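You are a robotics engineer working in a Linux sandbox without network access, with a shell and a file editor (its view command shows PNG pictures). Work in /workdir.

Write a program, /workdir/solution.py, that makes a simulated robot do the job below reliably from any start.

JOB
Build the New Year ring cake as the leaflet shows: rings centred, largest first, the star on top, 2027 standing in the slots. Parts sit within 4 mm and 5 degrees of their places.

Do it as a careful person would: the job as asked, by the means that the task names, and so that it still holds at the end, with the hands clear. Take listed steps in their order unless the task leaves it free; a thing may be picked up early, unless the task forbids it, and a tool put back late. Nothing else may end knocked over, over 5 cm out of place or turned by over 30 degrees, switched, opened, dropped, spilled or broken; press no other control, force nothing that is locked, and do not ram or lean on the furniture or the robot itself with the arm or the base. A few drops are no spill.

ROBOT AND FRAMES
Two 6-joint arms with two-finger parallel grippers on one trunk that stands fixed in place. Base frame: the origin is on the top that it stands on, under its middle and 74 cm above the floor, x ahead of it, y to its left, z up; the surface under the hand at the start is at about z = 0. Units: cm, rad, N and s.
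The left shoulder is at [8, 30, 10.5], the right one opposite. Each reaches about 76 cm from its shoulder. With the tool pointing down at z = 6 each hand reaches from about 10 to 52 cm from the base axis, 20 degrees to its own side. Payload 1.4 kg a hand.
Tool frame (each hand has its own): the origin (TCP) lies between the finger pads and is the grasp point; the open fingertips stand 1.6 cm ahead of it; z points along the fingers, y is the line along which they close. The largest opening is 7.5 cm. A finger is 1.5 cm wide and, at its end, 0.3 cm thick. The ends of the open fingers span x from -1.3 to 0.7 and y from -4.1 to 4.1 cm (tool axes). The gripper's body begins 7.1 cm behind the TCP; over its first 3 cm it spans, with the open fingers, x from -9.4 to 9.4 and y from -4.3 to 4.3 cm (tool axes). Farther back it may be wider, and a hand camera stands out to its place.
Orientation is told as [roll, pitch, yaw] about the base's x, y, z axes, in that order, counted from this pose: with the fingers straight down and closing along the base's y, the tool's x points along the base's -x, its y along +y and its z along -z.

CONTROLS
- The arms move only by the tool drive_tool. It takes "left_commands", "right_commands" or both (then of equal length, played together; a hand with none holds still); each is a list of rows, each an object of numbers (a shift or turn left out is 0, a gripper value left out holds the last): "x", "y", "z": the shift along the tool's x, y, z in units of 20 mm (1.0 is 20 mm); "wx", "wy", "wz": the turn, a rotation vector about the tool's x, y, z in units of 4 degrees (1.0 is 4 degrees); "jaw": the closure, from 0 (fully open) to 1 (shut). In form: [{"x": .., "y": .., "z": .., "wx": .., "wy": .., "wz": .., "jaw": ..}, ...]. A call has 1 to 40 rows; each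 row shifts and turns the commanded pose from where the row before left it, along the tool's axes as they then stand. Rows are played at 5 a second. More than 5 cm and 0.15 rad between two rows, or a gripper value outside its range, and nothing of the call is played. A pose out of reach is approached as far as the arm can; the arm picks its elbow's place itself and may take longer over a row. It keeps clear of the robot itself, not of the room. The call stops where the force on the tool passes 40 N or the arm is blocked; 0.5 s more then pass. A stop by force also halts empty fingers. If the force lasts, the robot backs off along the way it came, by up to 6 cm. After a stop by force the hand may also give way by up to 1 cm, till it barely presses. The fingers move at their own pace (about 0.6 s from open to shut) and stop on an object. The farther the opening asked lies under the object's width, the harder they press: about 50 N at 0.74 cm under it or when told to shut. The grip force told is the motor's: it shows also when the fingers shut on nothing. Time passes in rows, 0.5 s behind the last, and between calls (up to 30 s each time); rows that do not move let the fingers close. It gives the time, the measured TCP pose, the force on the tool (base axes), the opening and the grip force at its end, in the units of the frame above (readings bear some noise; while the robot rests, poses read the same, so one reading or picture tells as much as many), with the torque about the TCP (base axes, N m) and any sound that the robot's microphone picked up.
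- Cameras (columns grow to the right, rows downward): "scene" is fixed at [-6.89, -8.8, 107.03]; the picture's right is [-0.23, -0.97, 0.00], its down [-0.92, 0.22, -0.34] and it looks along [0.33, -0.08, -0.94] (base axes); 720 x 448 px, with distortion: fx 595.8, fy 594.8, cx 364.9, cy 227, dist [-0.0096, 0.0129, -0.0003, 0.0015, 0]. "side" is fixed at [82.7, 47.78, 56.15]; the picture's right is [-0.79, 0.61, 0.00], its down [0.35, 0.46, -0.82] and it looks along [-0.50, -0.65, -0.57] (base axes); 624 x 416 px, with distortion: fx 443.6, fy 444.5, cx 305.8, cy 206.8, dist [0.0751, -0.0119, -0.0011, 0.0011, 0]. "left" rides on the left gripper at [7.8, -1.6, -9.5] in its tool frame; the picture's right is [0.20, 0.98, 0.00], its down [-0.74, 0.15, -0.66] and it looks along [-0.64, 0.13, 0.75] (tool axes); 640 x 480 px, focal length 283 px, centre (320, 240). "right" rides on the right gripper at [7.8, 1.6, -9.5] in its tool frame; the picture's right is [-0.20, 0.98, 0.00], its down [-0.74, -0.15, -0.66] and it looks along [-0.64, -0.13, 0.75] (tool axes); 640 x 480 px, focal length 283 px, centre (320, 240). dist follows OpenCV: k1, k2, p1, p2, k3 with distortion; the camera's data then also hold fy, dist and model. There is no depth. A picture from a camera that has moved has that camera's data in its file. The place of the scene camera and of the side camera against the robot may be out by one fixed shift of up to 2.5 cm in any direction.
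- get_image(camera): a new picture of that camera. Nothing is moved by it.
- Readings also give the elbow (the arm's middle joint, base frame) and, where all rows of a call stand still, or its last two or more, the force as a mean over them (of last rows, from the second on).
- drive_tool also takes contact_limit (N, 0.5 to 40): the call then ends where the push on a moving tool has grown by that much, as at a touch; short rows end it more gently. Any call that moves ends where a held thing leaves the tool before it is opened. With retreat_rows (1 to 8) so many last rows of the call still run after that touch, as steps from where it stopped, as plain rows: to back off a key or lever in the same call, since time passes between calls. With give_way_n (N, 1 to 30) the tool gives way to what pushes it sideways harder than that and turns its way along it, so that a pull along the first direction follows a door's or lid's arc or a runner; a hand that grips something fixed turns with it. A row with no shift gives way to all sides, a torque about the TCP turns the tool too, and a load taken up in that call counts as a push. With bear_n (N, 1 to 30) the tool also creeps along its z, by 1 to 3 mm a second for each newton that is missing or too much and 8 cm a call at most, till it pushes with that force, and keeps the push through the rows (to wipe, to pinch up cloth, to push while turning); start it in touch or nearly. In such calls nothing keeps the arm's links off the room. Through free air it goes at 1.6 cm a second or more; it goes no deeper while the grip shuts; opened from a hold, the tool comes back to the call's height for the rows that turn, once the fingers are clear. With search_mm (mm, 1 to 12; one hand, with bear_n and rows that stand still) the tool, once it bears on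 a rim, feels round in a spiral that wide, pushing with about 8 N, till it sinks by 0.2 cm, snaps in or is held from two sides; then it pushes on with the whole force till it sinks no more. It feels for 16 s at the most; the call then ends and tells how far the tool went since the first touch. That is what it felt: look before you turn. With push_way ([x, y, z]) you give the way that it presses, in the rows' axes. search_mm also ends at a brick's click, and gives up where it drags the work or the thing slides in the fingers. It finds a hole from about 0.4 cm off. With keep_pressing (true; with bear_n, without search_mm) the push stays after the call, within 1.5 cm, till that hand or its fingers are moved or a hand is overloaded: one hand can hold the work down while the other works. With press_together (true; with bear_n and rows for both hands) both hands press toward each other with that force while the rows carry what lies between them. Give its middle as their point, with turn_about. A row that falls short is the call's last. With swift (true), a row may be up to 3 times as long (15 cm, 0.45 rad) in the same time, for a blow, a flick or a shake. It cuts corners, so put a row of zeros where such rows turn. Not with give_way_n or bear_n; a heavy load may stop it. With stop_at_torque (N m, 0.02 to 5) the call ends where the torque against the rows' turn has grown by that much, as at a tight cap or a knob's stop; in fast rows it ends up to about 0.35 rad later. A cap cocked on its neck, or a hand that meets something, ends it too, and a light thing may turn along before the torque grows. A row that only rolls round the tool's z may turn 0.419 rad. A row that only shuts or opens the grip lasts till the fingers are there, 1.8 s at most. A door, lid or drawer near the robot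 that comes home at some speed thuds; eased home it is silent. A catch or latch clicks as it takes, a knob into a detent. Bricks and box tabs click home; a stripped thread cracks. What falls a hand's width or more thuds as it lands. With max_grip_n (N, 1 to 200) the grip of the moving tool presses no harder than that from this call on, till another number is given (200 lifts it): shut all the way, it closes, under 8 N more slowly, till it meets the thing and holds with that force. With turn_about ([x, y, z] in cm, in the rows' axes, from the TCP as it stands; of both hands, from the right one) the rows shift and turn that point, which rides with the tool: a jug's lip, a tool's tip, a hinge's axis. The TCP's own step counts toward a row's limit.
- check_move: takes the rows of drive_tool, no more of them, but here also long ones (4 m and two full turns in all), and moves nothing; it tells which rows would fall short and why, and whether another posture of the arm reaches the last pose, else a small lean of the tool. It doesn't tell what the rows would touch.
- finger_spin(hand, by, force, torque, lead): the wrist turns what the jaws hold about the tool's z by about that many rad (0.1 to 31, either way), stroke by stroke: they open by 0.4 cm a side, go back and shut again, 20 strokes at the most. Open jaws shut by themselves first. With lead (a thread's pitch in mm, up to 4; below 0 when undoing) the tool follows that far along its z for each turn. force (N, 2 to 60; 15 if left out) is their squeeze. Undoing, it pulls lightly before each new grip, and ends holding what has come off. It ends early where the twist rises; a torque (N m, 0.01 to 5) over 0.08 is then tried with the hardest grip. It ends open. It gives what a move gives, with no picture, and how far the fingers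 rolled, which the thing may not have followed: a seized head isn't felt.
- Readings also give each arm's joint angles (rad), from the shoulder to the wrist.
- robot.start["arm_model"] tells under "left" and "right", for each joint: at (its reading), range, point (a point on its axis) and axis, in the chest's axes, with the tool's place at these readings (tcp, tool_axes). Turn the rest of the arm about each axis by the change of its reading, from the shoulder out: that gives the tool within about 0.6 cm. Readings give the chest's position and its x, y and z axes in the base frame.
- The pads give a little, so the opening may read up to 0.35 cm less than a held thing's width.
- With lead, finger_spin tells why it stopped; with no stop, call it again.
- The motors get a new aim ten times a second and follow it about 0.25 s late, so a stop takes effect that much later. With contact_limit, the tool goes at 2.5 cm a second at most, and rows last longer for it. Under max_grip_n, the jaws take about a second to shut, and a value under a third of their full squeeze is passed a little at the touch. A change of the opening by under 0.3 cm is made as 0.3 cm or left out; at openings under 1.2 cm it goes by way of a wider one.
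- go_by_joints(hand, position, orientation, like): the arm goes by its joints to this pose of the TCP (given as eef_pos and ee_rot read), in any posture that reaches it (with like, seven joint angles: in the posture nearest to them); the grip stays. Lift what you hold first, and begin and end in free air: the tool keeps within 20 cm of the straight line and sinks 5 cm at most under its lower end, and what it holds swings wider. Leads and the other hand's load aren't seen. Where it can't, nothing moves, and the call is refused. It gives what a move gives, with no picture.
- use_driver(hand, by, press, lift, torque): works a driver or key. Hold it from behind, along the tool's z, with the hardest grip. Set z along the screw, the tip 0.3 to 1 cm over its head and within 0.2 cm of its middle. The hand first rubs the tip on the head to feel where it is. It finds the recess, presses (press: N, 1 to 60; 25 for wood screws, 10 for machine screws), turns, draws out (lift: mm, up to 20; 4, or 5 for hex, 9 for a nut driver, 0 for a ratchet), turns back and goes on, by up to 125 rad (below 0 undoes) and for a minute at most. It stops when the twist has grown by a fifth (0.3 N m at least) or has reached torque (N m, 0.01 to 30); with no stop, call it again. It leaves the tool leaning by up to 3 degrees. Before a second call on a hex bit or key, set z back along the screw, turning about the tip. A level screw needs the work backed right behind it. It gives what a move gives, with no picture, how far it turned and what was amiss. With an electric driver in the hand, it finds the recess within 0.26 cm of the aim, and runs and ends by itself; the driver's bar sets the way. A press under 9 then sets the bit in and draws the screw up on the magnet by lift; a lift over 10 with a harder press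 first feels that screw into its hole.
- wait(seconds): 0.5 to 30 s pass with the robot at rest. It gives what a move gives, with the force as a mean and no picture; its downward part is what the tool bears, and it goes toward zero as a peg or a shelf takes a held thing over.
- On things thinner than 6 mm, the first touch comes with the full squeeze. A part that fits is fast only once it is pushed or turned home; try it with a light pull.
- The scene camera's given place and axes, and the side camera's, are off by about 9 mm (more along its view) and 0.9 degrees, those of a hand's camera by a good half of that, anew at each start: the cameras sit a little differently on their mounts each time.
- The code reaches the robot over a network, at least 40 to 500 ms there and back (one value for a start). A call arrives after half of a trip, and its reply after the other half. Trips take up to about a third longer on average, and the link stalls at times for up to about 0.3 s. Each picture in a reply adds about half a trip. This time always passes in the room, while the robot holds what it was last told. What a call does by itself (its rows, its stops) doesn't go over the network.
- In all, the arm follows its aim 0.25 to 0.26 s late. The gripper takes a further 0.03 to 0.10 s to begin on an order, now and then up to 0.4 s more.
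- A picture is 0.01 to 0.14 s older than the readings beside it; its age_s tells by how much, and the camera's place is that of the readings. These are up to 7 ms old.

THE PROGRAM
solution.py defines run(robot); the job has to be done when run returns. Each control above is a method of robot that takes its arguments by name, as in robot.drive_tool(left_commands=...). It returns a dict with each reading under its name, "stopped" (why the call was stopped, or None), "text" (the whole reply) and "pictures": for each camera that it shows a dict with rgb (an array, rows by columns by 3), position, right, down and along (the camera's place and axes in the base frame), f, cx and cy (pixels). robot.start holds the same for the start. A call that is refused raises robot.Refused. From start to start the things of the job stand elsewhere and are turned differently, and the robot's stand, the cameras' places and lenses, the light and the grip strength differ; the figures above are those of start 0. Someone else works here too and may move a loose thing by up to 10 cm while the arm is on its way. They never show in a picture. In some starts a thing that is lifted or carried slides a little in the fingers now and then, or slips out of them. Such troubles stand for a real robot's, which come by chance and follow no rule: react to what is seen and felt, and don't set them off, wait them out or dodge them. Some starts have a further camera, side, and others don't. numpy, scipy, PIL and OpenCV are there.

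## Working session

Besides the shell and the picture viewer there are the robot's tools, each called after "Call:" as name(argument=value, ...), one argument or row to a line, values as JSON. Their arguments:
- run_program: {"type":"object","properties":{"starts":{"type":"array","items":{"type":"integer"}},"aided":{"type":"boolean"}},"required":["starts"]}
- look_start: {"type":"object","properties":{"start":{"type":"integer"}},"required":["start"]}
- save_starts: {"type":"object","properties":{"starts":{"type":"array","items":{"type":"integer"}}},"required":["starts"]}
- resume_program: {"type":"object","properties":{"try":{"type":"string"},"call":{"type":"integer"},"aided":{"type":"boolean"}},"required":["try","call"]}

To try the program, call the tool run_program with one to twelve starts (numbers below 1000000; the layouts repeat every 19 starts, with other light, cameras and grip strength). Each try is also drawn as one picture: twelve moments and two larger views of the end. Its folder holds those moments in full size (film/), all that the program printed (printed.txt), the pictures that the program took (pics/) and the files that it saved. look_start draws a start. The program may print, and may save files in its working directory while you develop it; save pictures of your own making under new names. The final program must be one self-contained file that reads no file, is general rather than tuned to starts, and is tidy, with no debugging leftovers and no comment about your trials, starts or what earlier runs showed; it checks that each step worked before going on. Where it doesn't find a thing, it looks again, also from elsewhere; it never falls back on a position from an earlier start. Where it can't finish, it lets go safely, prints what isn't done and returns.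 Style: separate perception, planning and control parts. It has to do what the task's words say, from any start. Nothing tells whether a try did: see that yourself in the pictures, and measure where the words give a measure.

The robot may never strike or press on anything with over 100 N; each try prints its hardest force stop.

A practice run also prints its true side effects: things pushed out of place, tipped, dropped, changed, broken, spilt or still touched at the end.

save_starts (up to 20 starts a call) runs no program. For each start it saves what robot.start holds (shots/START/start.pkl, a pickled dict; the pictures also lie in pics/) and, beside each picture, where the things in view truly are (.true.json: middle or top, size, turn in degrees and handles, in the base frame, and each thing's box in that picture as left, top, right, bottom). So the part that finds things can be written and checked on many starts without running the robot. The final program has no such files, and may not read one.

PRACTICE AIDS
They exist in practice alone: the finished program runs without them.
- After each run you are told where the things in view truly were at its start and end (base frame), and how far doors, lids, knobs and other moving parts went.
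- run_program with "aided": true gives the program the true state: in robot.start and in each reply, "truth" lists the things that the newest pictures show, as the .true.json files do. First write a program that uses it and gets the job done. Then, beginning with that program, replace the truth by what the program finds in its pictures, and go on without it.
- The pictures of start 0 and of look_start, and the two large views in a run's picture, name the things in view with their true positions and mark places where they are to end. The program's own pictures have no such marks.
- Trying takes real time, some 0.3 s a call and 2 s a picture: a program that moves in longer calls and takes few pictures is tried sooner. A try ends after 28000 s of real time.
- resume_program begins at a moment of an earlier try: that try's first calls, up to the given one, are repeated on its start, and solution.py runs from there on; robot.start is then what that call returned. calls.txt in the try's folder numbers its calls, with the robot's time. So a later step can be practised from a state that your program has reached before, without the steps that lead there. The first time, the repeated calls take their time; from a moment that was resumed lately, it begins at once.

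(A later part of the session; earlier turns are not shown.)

```bash
cd /workdir; cat src/60_plan.py
```

```text
# ======================================================================================
# Planning
# ======================================================================================

CLUTTER_TOP = 2.0
UNSEEN_PARTS_TOP = 7.5
NEIGHBOURS_TOP = 14.0
POLE = (0.0, 0.0, 5.0, 200.0)
PARKED_ARM_RADIUS = 7.0
HOME_GROUND = np.array([(-15, 65, 0), (-15, -65, 0), (30, 45, 0), (30, -45, 0)])
REGRASP_COST = 8.0
NUDGE = 1.0


def region_around(point_lists):
    return ConvexHull(np.vstack(point_lists)[:, :2]).equations


def outside(region, points):
    return (points[..., :2] @ region[:, :2].T + region[:, 2]).max(-1)


def hand_spheres(side, opening):
    """Spheres (x, y, z, radius) in the tool frame that enclose the hand but for its tips."""
    half = opening / 2
    finger = [(0.0, half + 0.3, -1.0, 0.7), (-2.3, half, -1.2, 0.5), (-4.7, half, -3.8, 0.5),
              (0.0, half + 1.0, -3.5, 0.9), (0.0, half + 1.8, -5.8, 1.0),
              (-6.4, half + 0.3, -4.9, 0.6), (-8.0, half + 1.0, -6.2, 1.2)]
    fingers = [(x, sign * y, z, radius) for x, y, z, radius in finger for sign in (-1, 1)]
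    body = [(x, y, -7.2, 1.7) for x in (-7.8, -4.4, -1.0) for y in (-3.3, 0.0, 3.3)]
    camera = [(*apply(nominal_mount(side), (x, 0, -1.1)), 1.8) for x in (-1.1, 1.1)]
    wrist = [(3.5, 0, -10.5, 1.7), (-4.4, 0, -12.0, 4.0), (-4.4, 0, -17.0, 4.5)]
    return np.array(fingers + body + camera + wrist)


@dataclass
class Surroundings:
    """What the hand keeps clear of: upright columns (x, y, radius, top), the low clutter
    outside the patch where the job's things stand, and the tall clutter outside the reserve.
    The fingertips, which reach in between the parts, keep clear of their spheres."""

    columns: np.ndarray
    spheres: np.ndarray
    floor: float
    patch: np.ndarray
    reserve: np.ndarray

    def clearance(self, centres, radii):
        x, y, radius, top = self.columns.T
        aside = np.hypot(centres[..., :1] - x, centres[..., 1:2] - y) - radius
        above = centres[..., 2:] - top
        apart = np.where((aside > 0) & (above > 0), np.hypot(aside, above), np.maximum(aside, above))
        floor = self.floor + np.minimum(1.2 * radii, CLUTTER_TOP)
        return (np.minimum(apart.min(-1), centres[..., 2] - floor) - radii).min(-1)

    def sunk(self, spheres):
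        """How far these spheres have to rise till they are over all that is beside them."""
        x, y, radius, top = self.columns.T
        beside = np.hypot(spheres[:, :1] - x, spheres[:, 1:2] - y) < radius + spheres[:, 3:]
        return np.where(beside, top - spheres[:, 2:3] + spheres[:, 3:], 0).max()

    def fingertip_clearance(self, tools, opening):
        tips = apply(tools, [(0.0, sign * (opening / 2 + 0.15), 1.3) for sign in (-1, 1)])
        near = self.spheres[length(self.spheres[:, :3] - tips.reshape(-1, 3).mean(0)) < 14]
        apart = length(tips[..., None, :] - near[:, :3]) - near[:, 3] - 0.45
        return apart.min((-1, -2), initial=np.inf)

    def overhang(self, centres, radii):
        """How far the hand stands out into space where unknown things may be."""
        height = centres[..., 2]
        near, far = (outside(region, centres) + radii - 0.2 * height
                     for region in (self.patch, self.reserve))
        return np.maximum(np.minimum(near, NEIGHBOURS_TOP + radii - height), far).max(-1)


class Table:
    """What is known of the board, the parts and the ground that they stand on."""

    def __init__(self, feet):
        self.feet = feet
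        self.board = None
        self.rings = [Ring(level) for level in range(RING_COUNT)]
        self.star = Star()
        self.figures = [Figure(digit, slot) for slot, digit in enumerate(YEAR)]
        self.parts = [*self.rings, self.star, *self.figures]
        self.ground = [apply(foot, 8 * circle(8)) for foot in feet]
        self.trays = []
        self.in_doubt = False

    def known(self):
        return [part for part in self.parts if not part.lost]

    def others(self, part):
        return [other for other in self.known() if other is not part]

    def map_ground(self):
        """Takes the ground under the board and under the parts found so far as known."""
        self.ground.append(apply(self.board, np.stack(grid((-14, 14), (-13, 13), (0,)), -1)))
        self.ground += [origin(part.pose) + (part.radius + 2) * circle(12)
                        for part in self.known()]

    def batches(self):
        """The rings to either side of the board, where each lot lies on its own tray."""
        batches = ([ring for ring in self.rings if not self.over_board(ring.pose)
                    and side * apply(inverse(self.board), origin(ring.pose))[1] > 0]
                   for side in (-1, 1))
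        return [rings for rings in batches if rings]

    def map_trays(self):
        self.trays = [region_around([origin(ring.pose) + ring.radius * circle(12)
                                     for ring in rings]) for rings in self.batches()]

    def stack(self):
        """The rings on the board, from the lowest up."""
        return sorted((part for part in self.on_board() if isinstance(part, Ring)),
                      key=lambda ring: ring.pose[2, 3])

    def toppings(self):
        """The other parts on the board, with their poses."""
        return [(part, part.pose) for part in self.on_board() if not isinstance(part, Ring)]

    def stack_height(self, pose):
        """The exact height of a ring at this pose if it lies level in the stack, or None."""
        level = round((pose[2, 3] - DISC_TOP) / RING_HEIGHT)
        aside = length((origin(pose) - origin(self.rings[0].goal(self.board)))[:2])
        stacked = level >= 0 and aside < 2.5 and tilt_of(pose) < 0.06
        return DISC_TOP + level * RING_HEIGHT if stacked else None

    def over_board(self, pose):
        return (np.abs(apply(inverse(self.board), origin(pose))[:2]) < BOARD_HALF).all()

    def on_board(self):
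        return [part for part in self.known() if self.over_board(part.pose)]

    def room(self, without=None, moved=None):
        poses = {part: part.pose for part in self.parts
                 if part.pose is not None and part is not without} | (moved or {})
        columns = [column for part, pose in poses.items() for column in part.columns(pose)]
        columns += [POLE] + [(*origin(foot)[:2], 3.5, 9.0) for foot in self.feet]
        spheres = np.vstack([np.zeros((0, 4))] + [part.body(pose) for part, pose in poses.items()])
        unseen = any(part.pose is None for part in self.parts)
        return Surroundings(np.array(columns), spheres, unseen * (UNSEEN_PARTS_TOP - CLUTTER_TOP),
                            region_around(self.ground), region_around(self.ground + [HOME_GROUND]))

    def covering(self, part, pose, above):
        """The other parts that lie on this one, or would if it had this pose."""
        def covers(other):
            apart = other.body(other.pose)[:, None] - part.body(pose) * (1, 1, 1, -1)
            near = length(apart[..., :2]) < apart[..., 3] - 0.3
            return near.any() and apart[..., 2][near].mean() > above

        return list(filter(covers, self.others(part)))

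    def next_to_move(self, part):
        """The part itself, or what has to be cleared away before it can go to its place."""
        blocking = (self.covering(part, part.pose, 0.6)
                    + self.covering(part, part.goal(self.board), -0.6))
        for _ in self.parts:
            if blocking:
                part = max(blocking, key=lambda other: other.body(other.pose)[:, 2].mean())
                blocking = self.covering(part, part.pose, 0.6)
        return part

    def search_spots(self, middle, radius):
        """Where a part may rest near this place: on the ground or on top of the rings."""
        spots = spots_about(np.r_[middle[:2], 0.6], radius, 0.45)
        for top in self.stack()[-1:]:
            if length((origin(top.pose) - middle)[:2]) < radius + 4:
                spots = np.vstack([spots] + [spots_about(origin(top.pose) + up * UP, top.radius, 0.35)
                                             for up in (-2.2, -0.8, 0.6, RING_HEIGHT)])
        return spots

    def stops(self, part, stance=np.eye(4)):
        """Poses in which the part can be put down for a while: on the trays, or at the
        place from which it was taken."""
        spots = origin(self.board) + np.stack(grid(span(40, 3), span(54, 3), (TRAY_TOP,)), -1)
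        on_tray = np.any([outside(tray, spots) < -part.radius for tray in self.trays], 0)
        x, y, radius, _ = self.room(part).columns.T
        apart = (np.hypot(spots[:, :1] - x, spots[:, 1:2] - y) - radius).min(1)
        spots = spots[on_tray & (apart > part.radius + 1.5)]
        spots = spots[::1 + len(spots) // 20]
        stops = (shift(*spots.T)[:, None] @ headings(12, stance)).reshape(-1, 4, 4)
        if part.home is not None and tilt_of(stance) < 0.2:
            if all(part.gap(part.home, other) > 0.2 for other in self.others(part)):
                stops = np.concatenate([stops, part.home @ part.sides])
        return stops


def room_for(arm, joints, room, opening, load=None):
    """The clearance of the arm in these postures, and its overhang."""
    frames = [arm.calibration.base() @ frame for frame in link_frames(np.nan_to_num(joints))]
    spheres = hand_spheres(arm.side, opening)
    if load is not None:
        spheres = np.vstack([spheres, load])
    forearm = np.stack([origin(frames[3]), (origin(frames[2]) + origin(frames[3])) / 2], -2)
    centres = np.concatenate([apply(frames[6], spheres[:, :3]), forearm], -2)
    radii = np.r_[spheres[:, 3], 5.0, 4.0]
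    beside = length(centres[..., :2] - origin(arm.foot)[:2] * (1, -1)) - PARKED_ARM_RADIUS - radii
    return (np.minimum(room.clearance(centres, radii), beside.min(-1)),
            room.overhang(centres, radii))


def own_clearance(arm, joints):
    return self_clearance(arm.calibration.readings(np.nan_to_num(joints))) - 0.4


def posture_cost(arm, tools, room, opening):
    """How awkward it is for the arm to hold these tool poses; infinite where it cannot."""
    joints = arm.solve(tools)
    margin = joint_margin(arm.calibration.readings(joints))
    cost = np.full(margin.shape, np.inf)
    usable = margin > 0.02
    joints, margin = joints[usable], margin[usable]
    clearance, overhang = room_for(arm, joints, room, opening)
    own = own_clearance(arm, joints)
    spare_reach = (UPPER_ARM + FOREARM) * (1 - np.cos((joints[:, 2] - FOREARM_CRANK) / 2))
    cost[usable] = (4 * np.maximum(0.25 - margin, 0) + 0.15 * joints[:, 5] ** 2
                    + np.maximum(2.5 - spare_reach, 0) ** 2
                    + 0.5 * (joints[:, 4] - np.pi / 2) ** 2
                    + np.maximum(2.0 - clearance, 0) ** 2 / 2 + 10 * np.maximum(0.5 - clearance, 0)
                    + np.maximum(1.0 - own, 0)
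                    + np.maximum(overhang - 1.0, 0) / 2
                    + np.where((clearance < -0.3) | (own < 0) | (overhang > 7.0), np.inf, 0))
    return cost


def lifted(tools, height):
    return shift(z=height) @ tools


def standing_back(arm, tool, room, opening):
    """A pose behind a lifted tool pose, for a wider view, as far as the arm has room."""
    back, up = grid(np.arange(0.0, 5.1, 1.0), (0.0, 1.0, 2.0))
    tools = shift(z=up) @ tool @ shift(z=-back)
    return tools[(posture_cost(arm, tools, room, opening) - 0.5 * back + 0.1 * up).argmin()]


def handling_cost(arm, part, poses, grip, room, grasps=None):
    """For each way to hold the part and each pose of it, the cost to take it or set it down."""
    grasps = (grip.poses if grasps is None else grasps)[:, None]
    tools = poses @ grasps
    stages = [(tools, grip.opening), (tools, grip.width), (lifted(tools, part.lift), grip.opening)]
    if part.swing:
        stages += [(lifted(part.swung(poses, share) @ grasps, height), grip.width)
                   for share, height in ((0.5, 0.0), (1.0, part.lift))]
    cost = np.max([posture_cost(arm, stage, room, opening) for stage, opening in stages], 0)
    return cost + 4 * tilt_of(tools @ FINGERS_DOWN) ** 2


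@dataclass
class Transfer:
    """How an arm moves a part: as if turned by stance, with the tool at grasp, to the goal."""

    arm: "Arm"
    grip: Grip
    grasp: np.ndarray
    stance: np.ndarray
    goal: np.ndarray
    cost: float


def taking_cost(arm, part, starts, grip, room):
    """As handling_cost, with the room for the fingertips and the picks that failed before."""
    picks = starts @ grip.poses[:, None]
    cost = (handling_cost(arm, part, starts, grip, room)
            + 20 * np.maximum(0.3 - room.fingertip_clearance(picks, grip.opening), 0))
    for failed in part.failed_picks:
        cost += 1.5 * np.exp(-(extent(to_step(inverse(failed) @ picks)) / 6) ** 2)
    return cost


def plan_transfer(arms, part, goals, room, extra=0.0):
    """The cheapest way to bring the part to one of the goals, each with its extra cost."""
    def wrist_rolls(poses):
        return np.nan_to_num(arm.solve(poses @ grip.poses[:, None]))[..., 5]

    plans = []
    nearby = (length(origin(goals) - origin(part.pose)) < NUDGE) * isinstance(part, Ring)
    for arm, grip in itertools.product(arms, part.usable_grips()):
        put = handling_cost(arm, part, goals, grip, room) + extra + grip.cost + arm.handicap
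        for tip in grip.play:
            if any(plan.cost < put.min() + 4 * abs(tip) for plan in plans):
                continue
            stances, wide = part.sides @ turn("y", tip), grip.widened(tip)
            starts = part.pose @ stances
            take = (taking_cost(arm, part, starts, wide, room) + 4 * abs(tip)
                    + 8 * np.maximum(tilt_of(starts) - tilt_of(part.pose), 0))
            turning = ((0.05 + 50 * nearby) * wrap(yaw_of(starts)[:, None] - yaw_of(goals)) ** 2
                       + part.swing * (wrist_rolls(starts)[..., None]
                                       - wrist_rolls(goals)[:, None]) ** 2)
            cost = take[..., None] + put[:, None] + turning
            grasp, start, goal = np.unravel_index(cost.argmin(), cost.shape)
            plans.append(Transfer(arm, wide, grip.poses[grasp], stances[start], goals[goal],
                                  cost.min()))
    return min(plans, key=lambda plan: plan.cost)


def plan_move(arms, table, part, aside=False):
    """The next transfer: to the goal, or to a stop from which other grasps lead there.

    A part that has fallen over may first have to be laid where there is room to stand it up.
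    """
    room, goal = table.room(part), part.goal(table.board)
    goals = goal @ part.symmetries
    barred = np.inf if aside else 0.0
    direct = plan_transfer(arms, part, goals, room, barred)
    if direct.cost < REGRASP_COST:
        return direct
    stages = [(table.stops(part), part.grips)]
    if part.lying and isinstance(part, Star) and not aside:
        stages.append((goal @ headings(24, np.eye(4)), part.grips))
    if part.lying:
        stages.append((table.stops(part, part.laid_down()), part.usable_grips()))
    count, extra = len(goals), np.zeros(len(goals))
    for stops, grips in [stage for stage in stages if len(stage[0])]:
        onward = np.min([(handling_cost(arm, part, stops, grip, room) + grip.cost + arm.handicap
                          + (handling_cost(arm, part, goals, grip, room) + extra).min(1)[:, None])
                         .min(0) for arm, grip in itertools.product(arms, grips)], 0)
        goals = np.concatenate([goals, stops])
        extra = np.r_[extra, np.minimum(onward, 60.0) + REGRASP_COST]
    extra[:count] = barred
    return plan_transfer(arms, part, goals, room, extra)


def plan_figures(arms, table):
    """The figures, each with a slot for its digit, in the order that is easiest to place."""
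    def goal(figure, slot):
        return shift(*apply(table.board, (0, SLOT_SIDEWAYS[slot] - SLOT_SIDEWAYS[figure.slot], 0))
                     - origin(table.board)) @ figure.goal(table.board)

    @cache
    def cost(figure, slot, done):
        room = table.room(figure, {other: goal(other, place) for other, place in done})
        return min(plan_transfer(arms, figure, goal(figure, slot)[None], room).cost, 25.0)

    sharings = [list(zip(table.figures, slots)) for slots in itertools.permutations(range(4))
                if all(YEAR[slot] == figure.digit for figure, slot in zip(table.figures, slots))]
    orders = [order for pairs in sharings for order in itertools.permutations(pairs)]
    return min(orders, key=lambda order: sum(cost(*pair, frozenset(order[:index]))
                                             for index, pair in enumerate(order)))


def plan_view(arm, target, eyes, room, front=None):
    """The cost and the posture for a clear, slanting view of the target, unlike those from
    the given eyes; from the direction front, if that is given."""
    tools = aiming(arm, target, *grid((19.0, 23.0, 28.0, 34.0), span(3.0, 0.25),
                                      np.arange(-0.6, 0.65, 0.15), span(0.6, 0.3)))
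    rays = origin(tools @ arm.calibration.mount()) - target
    sight = room.clearance(target + rays[:, None] * np.linspace(0.35, 0.9, 6)[:, None], 0.0)
    ways = unit(rays)
    askew = np.arccos(ways[:, 2]) - 0.55 if front is None else length(ways - unit(front))
    cost = (posture_cost(arm, tools, room, FULL_OPENING) + 3 * arm.handicap + 15 * askew ** 2
            + 0.15 * length(rays) + 2 * np.maximum(2.0 - sight, 0)
            + sum(8 * np.exp(-(length(ways - unit(eye - target)) / 0.5) ** 2) for eye in eyes))
    joints = arm.solve(tools)
    usable = np.isfinite(cost)
    cost[usable] += 3 * np.maximum(4.0 - room_for(arm, joints[usable], room, FULL_OPENING)[0], 0)
    return cost.min(), joints[cost.argmin()]


def peaks(spots, scores, count):
    """The best few spots that lie well apart."""
    for _ in range(count):
        best = spots[scores.argmax()]
        scores = np.where(length(spots - best) < 8.0, -np.inf, scores)
        yield best


def raised(arm, joints, height):
    """A posture with the tool at this height, leaning out and drawn in only as needed."""
    tool = forward(joints)
    if tool[2, 3] >= height:
        return joints
    lean, inward = grid(np.arange(0, 0.9, 0.1), np.arange(-6.0, 22.0, 2.0))
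    plane = upright(tool[0, 3], tool[1, 3], tool[2, 3], joints[0])
    postures = backward(plane @ shift(-inward, 0, height - tool[2, 3]) @ turn("y", -lean)
                        @ inverse(plane) @ tool)
    cost = np.where(joint_margin(postures) > 0.06, 20 * lean + np.abs(inward), np.inf)
    return postures[cost.argmin()] if np.isfinite(cost.min()) else joints


def plan_route(arm, goal, room, opening, load=None):
    """The corners of a short joint-space route that keeps well clear of everything.

    Routes over the top are tried first; the best is varied at random while it is too close.
    """
    def rate(vias):
        corners = np.insert(vias, (0, 2), (start, goal), axis=1)
        joints = np.linspace(corners[:, :-1], corners[:, 1:], 16, axis=2).reshape(len(vias), -1, 6)
        steps = length(np.diff(origin(forward(joints)), axis=1, prepend=0.0))
        way = np.cumsum(steps, 1) - steps[:, :1]
        clearance, overhang = room_for(arm, joints, room, opening, load)
        wanted = np.minimum(clearance[:, :1] + 0.3 * way,
                            clearance[:, -1:] + 0.3 * (way[:, -1:] - way))
        lack = (np.minimum(wanted, 3.5) - clearance).max(1)
        allowed = max(overhang[0, 0], overhang[0, -1], 1.0)
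        return lack, (way[:, -1] + 5 * length(np.diff(corners, axis=1)).sum(1) + 60 * lack
                      + 100 * np.maximum(-own_clearance(arm, joints).min(1), 0)
                      + 1000 * np.maximum(0.04 - joint_margin(vias).min(1), 0)
                      + 10 * np.maximum(overhang.max(1) - allowed, 0))

    start, random = arm.joints, np.random.default_rng(0)
    vias = [np.linspace(start, goal, 4)[1:3]]
    for height in range(8, 37, 4):
        first, second = raised(arm, start, height), raised(arm, goal, height)
        vias += [(first, (first + goal) / 2), ((start + second) / 2, second), (first, second)]
    vias = np.array(vias)
    for spread in (0.4, 0.3, 0.2, 0.2, 0.1, 0.0):
        lack, cost = rate(vias)
        best = vias[np.argsort(cost)[:4]]
        if lack[cost.argmin()] < 0.8:
            break
        vias = np.concatenate([best, np.repeat(best, 25, 0) + random.normal(0, spread, (100, 2, 6))])
    if lack[cost.argmin()] > 2.5:
        raise Trouble(f"there is no way through for the {arm.side} arm")
    return [*best[0], goal]


def aiming(arm, target, distance, yaw, pitch, roll=0.0, pixel=(0.0, -100.0)):
    """Tool poses whose camera has the target at this distance and offset from its centre."""
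    tools = turn("z", yaw) @ turn("y", pitch) @ turn("x", roll) @ FINGERS_DOWN
    mount = arm.calibration.mount()
    ray = mount[:3, :3] @ unit(np.array([*pixel, 283.0]))
    offset = origin(mount) + np.multiply.outer(distance, ray)
    tools[..., :3, 3] = target - (tools[..., :3, :3] @ offset[..., None])[..., 0]
    return tools


def plan_calibration(arm, board, room, count):
    """Postures, as unlike as may be, that all have the board in view from a safe height."""
    tools = aiming(arm, origin(board), *grid((23.0, 28.0, 34.0, 40.0), span(2.4, 0.4),
                                             (-0.7, -0.45, -0.2, 0.05), (-0.3, 0.0, 0.3)))
    joints = arm.solve(tools)
    joints = joints[(joint_margin(joints) > 0.1) & (np.abs(joints[:, 5]) < 1.7)]
    clearance, overhang = room_for(arm, joints, room, FULL_OPENING)
    joints = joints[(clearance > 4.0) & (overhang < 0.0) & (own_clearance(arm, joints) > 2.0)]
    if len(joints) < count:
        return list(joints)
    scaled = joints * (1.0, 1.5, 1.5, 1.5, 1.5, 0.7)
    chosen = [length(scaled - np.median(scaled, 0)).argmin()]
    while len(chosen) < count:
        chosen.append(length(scaled[:, None] - scaled[chosen]).min(1).argmax())
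    return sorted(joints[chosen], key=lambda posture: posture[5])
```

```bash
cd /workdir; cat src/70_arm.py src/30_parts.py
```

```text
# ======================================================================================
# Control: one arm
# ======================================================================================


class Trouble(Exception):
    """A step did not go as it should."""


class Defeat(Exception):
    """The job cannot be finished."""


def steps_along(path):
    """The tool's steps from one posture to the next, along its own axes."""
    poses = forward(path)
    return to_step(inverse(poses[:-1]) @ poses[1:])


def jaw_for(opening):
    return float(np.clip(1 - opening / FULL_OPENING, 0, 1))


class Arm:
    """Moves one arm to true tool poses, leading each joint by what its friction takes."""

    FRICTION = np.array([0.005, 0.005, 0.011, 0.010, 0.010, 0.008])
    LOAD_FRICTION = np.array([0.0, 0.25, 0.0, 0.0, 0.0, 0.0])
    PRESLIDE = np.array([0.0032, 0.001, 0.0005, 0.0015, 0.003, 0.0015])

    def __init__(self, robot, side):
        self.robot = robot
        self.side = side
        self.foot = shift(*robot.start["arm_model"][side]["point"][0][:2])
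        self.calibration = Calibration(self.foot, nominal_mount(side))
        self.friction = self.FRICTION
        self.handicap = 0.0
        self.views = []
        self.parked = np.array([2.15 if side == "left" else -2.15, 0.2, 1.3, 1.4, np.pi / 2, 0.0])
        self.holding = False
        self.note(robot.start)
        self.aim = self.readings

    def note(self, reply):
        pose = shift(*reply[f"{self.side}_eef_pos"])
        pose[:3, :3] = Rotation.from_euler("xyz", reply[f"{self.side}_ee_rot"]).as_matrix()
        self.readings = backward(inverse(self.foot) @ pose @ FINGERS_DOWN)
        if np.isnan(self.readings).any():
            self.readings = np.delete(reply[f"{self.side}_joint angles"], 2)
        self.time = reply["time"]
        self.opening = reply[f"{self.side}_gripper_width"]
        self.grip_force = reply[f"{self.side}_grip_force"]
        if "left the tool" in (reply["stopped"] or ""):
            self.holding = False

    @property
    def tool(self):
        return self.calibration.tool(self.readings)

    @property
    def joints(self):
        return self.calibration.true_joints(self.readings)

    def solve(self, tools):
        return backward(inverse(self.calibration.base()) @ tools)

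    def anchor(self, readings):
        """Gives the arm an absolute aim, from which later rows count."""
        pose = self.foot @ forward(readings) @ FINGERS_DOWN
        angles = Rotation.from_matrix(pose[:3, :3]).as_euler("xyz")
        self.note(self.robot.go_by_joints(hand=self.side, position=origin(pose).tolist(),
                                          orientation=angles.tolist()))
        self.aim = readings

    def play(self, rows, **options):
        for first in range(0, len(rows), 40):
            reply = self.robot.drive_tool(**{f"{self.side}_commands": rows[first:first + 40]},
                                          **options)
            self.note(reply)
            if reply["stopped"]:
                self.aim = self.readings
                raise Trouble(f"the {self.side} arm was stopped: {reply['stopped']}")

    def load_factor(self, readings):
        return 1 + self.LOAD_FRICTION * np.abs(gravity_torques(readings))

    def follow(self, path, opening=None):
        """Runs through true joint angles, one row for each."""
        if np.isnan(path).any():
            raise Trouble(f"the {self.side} arm cannot reach")
        wanted = self.calibration.readings(np.asarray(path))
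        steps = np.diff([self.readings, *wanted], axis=0)
        lead, aims = self.aim - self.readings, [self.aim]
        for readings, step, band in zip(wanted, steps, self.friction * self.load_factor(wanted)):
            stuck = np.abs(readings - self.readings) < 0.025
            full = np.sign(step) * np.maximum(band, stuck * np.sign(step) * lead)
            lead = full + (lead - full) * np.exp(-np.abs(step) / self.PRESLIDE)
            aims.append(np.clip(readings + lead, JOINT_LOW, JOINT_HIGH))
        counts = 1 + (extent(steps_along(aims)) / 4.4).astype(int)
        moves = steps_along(np.vstack([aims[0]] + [np.linspace(a, b, count + 1)[1:] for a, b, count
                                                   in zip(aims, aims[1:], counts)]))
        moves /= np.repeat([2.0, np.radians(4)], 3)
        rows = [dict(zip(("x", "y", "z", "wx", "wy", "wz"), move.tolist())) for move in moves]
        if opening is not None:
            rows[0]["jaw"] = jaw_for(opening)
        self.play(rows)
        self.aim = aims[-1]
        return steps[-3:].sum(0)

    def travel(self, corners, opening=None, speed=3.0, learn=True):
        """Goes through postures on straight lines in joint space, easing in and out."""
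        corners = np.array([self.joints, *corners])
        if joint_margin(corners[1:]).min() < -0.2:
            raise Trouble(f"the {self.side} arm cannot reach")
        dense = np.vstack([np.linspace(a, b, 20, endpoint=False)
                           for a, b in zip(corners, corners[1:])] + [corners[-1:]])
        way = np.r_[0, np.cumsum(extent(steps_along(dense)))]
        count = int(np.ceil(way[-1] / speed)) + 3
        pace = np.minimum(1, np.minimum((np.arange(count) + 1) / 2,
                                        0.14 * (count - np.arange(count)) ** 1.5))
        marks = np.cumsum(pace) / pace.sum() * way[-1]
        path = np.stack([np.interp(marks, way, column) for column in dense.T], -1)
        last = self.follow(path, opening)
        if learn:
            met = np.sign(last) * (self.aim - self.readings) / self.load_factor(self.readings)
            met = np.clip(met, 0.4 * self.FRICTION, 2.0 * self.FRICTION)
            self.friction = self.friction + 0.15 * (met - self.friction) * (np.abs(last) > 0.015)

    def line(self, tool, opening=None, speed=1.5, learn=True):
        """Goes straight to a tool pose."""
        corners = self.solve(between(self.tool, tool, np.linspace(0, 1, 5)[1:]))
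        self.travel(corners, opening, speed, learn)

    def settle(self, tool, tolerance=0.08, tries=4):
        """Works the joints to where the tool is within tolerance (cm) of the pose."""
        for _ in range(tries):
            error = to_step(inverse(tool) @ self.tool)
            if length(error[:3]) < tolerance and length(error[3:]) < 0.015:
                break
            now, goal = self.joints, self.solve(tool)
            goal = np.where(np.abs(goal - now) > 0.0008, goal, now)
            self.follow([(now + goal) / 2, goal])

    def lower(self, tool, step=0.35):
        """Lets the tool down to a pose step by step, or till something bears it."""
        while (left := self.tool[2, 3] - tool[2, 3]) > 0.1:
            wanted = min(step, left)
            self.follow(self.solve(lifted(tool, left - wanted * np.array([0.5, 1.0]))))
            if left - (self.tool[2, 3] - tool[2, 3]) < 0.4 * wanted:
                break

    def go(self, joints, room, opening=FULL_OPENING):
        """Goes round all that is in the way, with an empty hand."""
        route = plan_route(self, joints, room, max(opening, self.opening))
        self.travel(route, opening, speed=3.7)
        if np.abs(self.aim - self.readings).max() > 0.035:
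            try:
                self.anchor(self.calibration.readings(joints))
            except self.robot.Refused:
                self.anchor(self.readings)

    def grip(self, opening, force):
        self.holding = True
        self.play([{"jaw": jaw_for(opening)}], max_grip_n=force)

    def release(self, opening):
        self.holding = False
        self.play([{"jaw": jaw_for(opening)}], max_grip_n=200.0)

    def picture(self):
        return self.robot.get_image(camera=self.side)["pictures"][self.side]

    def look(self):
        view = View(self.picture(), self.calibration.camera(self.readings))
        view.hide_hand(self.tool, self.opening)
        return view

    def wake(self):
        self.anchor(raised(self, self.joints, 16.0))
        self.travel([raised(self, self.joints, 24.0), self.parked], FULL_OPENING, speed=3.7)

    def calibrate(self, table):
        """Looks at the board from many postures, and learns from that where the hand is.
        An arm that does not see enough of it is left out of the work."""
        room, shots = table.room(), []
        for count in (9, 14):
            for posture in plan_calibration(self, table.board, room, count)[len(shots):]:
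                self.go(posture, room)
                shots.append((self.readings, self.picture()))
            calibration = fit_calibration(self.foot, self.side, shots, self.opening, table.board)
            if calibration is not None:
                self.calibration = calibration
                return
        self.handicap = np.inf


# ======================================================================================
# Models: the cake
# ======================================================================================

BOARD_HALF = (12.5, 11.0)
BOARD_TOP = 1.0
DISC_RADIUS = 8.7
DISC_AHEAD = 2.5
DISC_TOP = 1.2
SLOT_AHEAD = -10.25
SLOT_SIDEWAYS = (7.52, 2.51, -2.51, -7.52)
SLOT_FLOOR = 1.2
RAIL_TOP = 1.9
TRAY_TOP = 0.4
RACK_FLOOR = 0.8
RING_COUNT = 10
RING_WALL = 1.5
RING_HEIGHT = 1.4
LEVEL_LEVER = 3.8
PEG_LENGTH = 1.0
YEAR = "2027"


def headings(count, *poses):
    """The poses, each turned to so many directions."""
    turns = turn("z", np.linspace(-np.pi, np.pi, count, endpoint=False))
    return np.concatenate([turns @ pose for pose in poses])


def on_a_ring(pose):
    return pose[2, 3] > DISC_TOP + RING_HEIGHT / 2 and tilt_of(pose) < 0.2


@dataclass
class Grip:
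    """A way to hold a part. The fingers close level on the pinch, along its y.

    play lists the angles by which they may tip the part as they close.
    """

    pinch: np.ndarray
    width: float
    opening: float
    below: float
    pitches: np.ndarray
    cost: float = 0.0
    play: tuple = (0.0,)

    @property
    def flat(self):
        """Whether the pads lie on the two faces of a plate."""
        return self.width < 1.0

    def widened(self, tip):
        """The grip, open enough to pass over a part that it will tip by this angle."""
        return replace(self, opening=self.opening + 2 * abs(np.sin(tip)) * self.pinch[2, 3])

    @cached_property
    def poses(self):
        """Tool poses in the part's frame whose fingers end so far below the pinch."""
        corners = np.array([FINGER[name] for name in ("knee", "nail", "tip", "heel", "back")])
        poses = []
        for leaning in turn("y", self.pitches) @ FINGERS_DOWN:
            x, _, z = apply(leaning, corners).T
            lowest = z.argmin()
            edges = [np.interp(z[lowest] + self.below, z[side], x[side])
                     for side in (np.s_[lowest::-1], np.s_[lowest:])]
            poses.append(shift(-np.mean(edges), 0, -z[lowest] - self.below) @ leaning)
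        return np.concatenate([self.pinch @ turn("z", yaw) @ poses for yaw in (0.0, np.pi)])


class Part:
    """A part of the cake. Its frame lies under its middle, with z up and x away from its face.

    level_stances lists the ways in which it may stand, stances those in which it may be found
    after a fall, symmetries the turns that leave it as it is, and sides those of them from
    which it may be taken.
    """

    symmetries = np.eye(4)[None]
    lift = 2.5
    squeeze = 12.0
    squash = 1.0
    swing = 0.0
    aim = 0.3

    def __init__(self, name):
        self.name = name
        self.pose = None
        self.home = None
        self.sides = self.symmetries
        self.lost = True
        self.failed_picks = []
        self.moves = 0
        self.nudges = 0
        self.searches = 0

    @property
    def lying(self):
        return tilt_of(self.pose) > 0.6

    @property
    def roll(self):
        """Which side of the part is up as it lies, as a turn from its face."""
        return np.arctan2(self.pose[2, 1], -self.pose[2, 0])

    def usable_grips(self):
        return [self.lying_grip()] if self.lying else self.grips

    def grip_from_above(self, point, across, width, below):
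        """A grip at this point of the part as it lies, closing along the given line."""
        pinch = shift(*point)
        ahead = unit(np.cross(across, self.pose[2, :3]))
        pinch[:3, :3] = np.transpose([ahead, across, np.cross(ahead, across)])
        return Grip(pinch, width, width + 1.5, below, span(0.8, 0.05))

    def body(self, pose):
        """Spheres (x, y, z, radius) that enclose the part."""
        return np.c_[apply(pose, self.spheres[:, :3]), self.spheres[:, 3]]

    def distance(self, pose, other):
        """How unlike two poses of the part are: in cm, with a turn counted by its reach."""
        steps = to_step(inverse(pose @ self.symmetries) @ other)
        return (length(apply(pose, self.centre) - apply(other, self.centre))
                + self.radius * length(steps[:, 3:]).min())

    def gap(self, pose, other):
        """How far the part, at this pose, would be from the other, as seen from above."""
        apart = self.body(pose)[:, None] - other.body(other.pose) * (1, 1, 1, -1)
        return (length(apart[..., :2]) - apart[..., 3]).min()

    def clashes(self, pose, other):
        """Whether the part, at this pose, would be in the same space as the other."""
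        apart = length(self.body(pose)[:, None, :3] - other.body(other.pose)[:, :3])
        return (apart.min(1) < 1.0).mean() > 0.3

    def columns(self, pose):
        """Upright columns (x, y, radius, top) that enclose the part."""
        return [(x, y, radius, z + radius) for x, y, z, radius in self.body(pose)]

    def offset(self, board):
        """How far the part is from its place: sideways, upward and by its turn."""
        steps = to_step(inverse(self.goal(board) @ self.symmetries) @ self.pose)
        aside = length(apply(self.pose, self.centre) - apply(self.goal(board), self.centre)
                       - steps[0, 2] * UP)
        return aside, abs(steps[0, 2]), length(steps[:, 3:]).min()


class Ring(Part):
    """A soft ring. It bears so little squeeze that a large one, held by its wall, would sag
    out of the fingers; so that is swung up about its far side and carried hanging.

    The wall is made of straight lengths, and bears the squeeze best where two of them meet.
    """

    symmetries = headings(24, np.eye(4))
    level_stances = np.eye(4)[None]
    centre = RING_HEIGHT / 2 * UP
    squash = 0.88
    aim = 0.24
    lying = False

    def __init__(self, level):
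        self.level = level
        self.radius = 8.0 - 0.6 * level
        super().__init__(f"the {2 * self.radius:.1f} cm ring")
        self.middle = self.radius - RING_WALL / 2
        self.waves = 26 - 2 * level
        by_wall = 2 * self.radius > FULL_OPENING - 1.0
        self.lever = self.middle if by_wall else 0.0
        self.squeeze = 5.0 if by_wall else 3.5
        self.sides = headings(16 if level < 6 else 12, np.eye(4)) if by_wall else self.symmetries
        self.swing = min(np.arccos(LEVEL_LEVER ** 2 / max(self.lever, LEVEL_LEVER) ** 2), 1.15)
        crest = circle(int(6 * self.middle)) * self.middle + self.centre
        self.spheres = np.c_[crest, np.full(len(crest), 0.8)]
        self.stances = np.concatenate([self.level_stances] + [
            headings(int(5 + 4.5 * rise), shift(z=rise) @ turn("x", np.arcsin(rise / self.radius)))
            for rise in self.radius * np.sin([0.2, 0.4, 0.6, 0.8, 1.0])])
        width, opening = (RING_WALL, 3.0) if by_wall else (2 * self.radius, FULL_OPENING)
        self.grips, self.shallow_grips = (
            [Grip(shift(0, -self.lever, 0.6), width, opening, below, np.arange(-0.7, 0.25, 0.1))]
            for below in (0.45, 0.25))

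    def goal(self, board):
        return board @ shift(DISC_AHEAD, 0, DISC_TOP + self.level * RING_HEIGHT)

    def usable_grips(self):
        return self.shallow_grips if on_a_ring(self.pose) else self.grips

    def far_side(self, squash):
        return (self.middle + self.lever) * squash - self.lever

    def swung(self, poses, shares, squash=squash):
        """The poses, swung by these shares of the way to where the ring hangs."""
        pivot = shift(0, self.far_side(squash) + 0.4, 0.15)
        left = np.maximum(self.swing + np.arcsin(poses[..., 2, 1]), 0)
        return poses @ pivot @ turn("x", -left * shares) @ inverse(pivot)

    def columns(self, pose):
        x, y, z = origin(pose)
        return [(x, y, self.radius, z + RING_HEIGHT + self.radius * np.sin(tilt_of(pose)))]

    def offset(self, board):
        return *super().offset(board)[:2], tilt_of(self.pose)


class Star(Part):
    symmetries = headings(2, np.eye(4))
    bed = shift(z=1.4) @ turn("y", 1.75) @ shift(z=-3.0)
    level_stances = headings(20, np.eye(4))
    stances = headings(20, np.eye(4), *bed @ turn("z", np.arange(4) * np.pi / 4))
    spheres = np.array([(0, 0, 0.9, 0.9), (0, 0, 1.7, 1.5), (0, 0, 4.6, 2.3)])
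    centre = 3.4 * UP
    radius = 2.3
    seat_depth = PEG_LENGTH
    grips = [Grip(shift(z=5.3), 4.3, 6.4, 1.0, np.arange(-1.0, 0.65, 0.1)),
             Grip(upright(0, 0, 4.7, np.pi / 2), 0.7, 3.0, 1.1, np.arange(-0.8, 0.65, 0.1), 1.0)]

    def __init__(self):
        super().__init__("the star")

    def laid_down(self):
        """The star as it would lie on a level surface, with the same side up as now."""
        return self.bed @ turn("z", self.roll)

    def lying_grip(self):
        return self.grip_from_above(2.0 * UP, unit(np.cross(UP, self.pose[2, :3])), 3.4, 0.6)

    def goal(self, board):
        return board @ shift(DISC_AHEAD, 0, DISC_TOP + RING_COUNT * RING_HEIGHT - PEG_LENGTH)


class Figure(Part):
    spheres = np.array([(0, y, z, 0.7) for y in (-1.2, 0, 1.2) for z in (0.7, 3.0, 5.3)])
    bed = shift(z=0.4) @ turn("y", np.pi / 2) @ shift(z=-2.9)
    level_stances = headings(24, np.eye(4))
    stances = headings(24, np.eye(4), *[
        shift(z=height) @ turn(axis, sign * tilt) @ shift(z=-2.9) for sign in (-1, 1)
        for axis, tilt, height in (("y", 0.45, 2.7), ("y", 0.9, 1.9), ("y", 1.25, 1.0),
                                   ("y", 1.57, 0.6), ("y", 1.9, 1.0), ("x", 1.65, 2.2))])
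    centre = 2.9 * UP
    radius = 1.8
    lift = 1.7
    seat_depth = RAIL_TOP - SLOT_FLOOR
    # For each digit: the height of its widest place, the middle of that and the width.
    WIDEST = {"0": (3.8, 0.0, 3.3), "2": (4.35, 0.06, 3.15), "7": (5.4, 0.0, 3.38)}

    def __init__(self, digit, slot):
        super().__init__(f"a figure {digit}")
        self.digit = digit
        self.slot = slot
        height, middle, width = self.WIDEST[digit]
        pitches = np.arange(-0.8, 0.65, 0.1)
        self.grips = [Grip(upright(0, 0, 5.35, np.pi / 2), 0.8, 2.6, 0.95, pitches,
                           play=(0.0, 0.1, -0.1, 0.2, -0.2, 0.3, -0.3, 0.42, -0.42)),
                      Grip(shift(0, middle, height), width, width + 1.3, 0.9, pitches, 1.5)]

    def laid_down(self):
        quarters = round(self.roll / (np.pi / 2))
        return shift(z=1.3 * (quarters % 2)) @ self.bed @ turn("z", quarters * np.pi / 2)

    def lying_grip(self):
        height, middle, width = self.WIDEST[self.digit]
        if abs(np.tan(self.roll)) < 1:
            return self.grip_from_above((0, middle, height), np.eye(3)[1], width, 0.5)
        return self.grip_from_above((0, np.sign(self.roll) * 1.2, height), np.eye(3)[0], 0.8, 0.9)

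    def goal(self, board):
        return board @ shift(SLOT_AHEAD, SLOT_SIDEWAYS[self.slot], SLOT_FLOOR)
```

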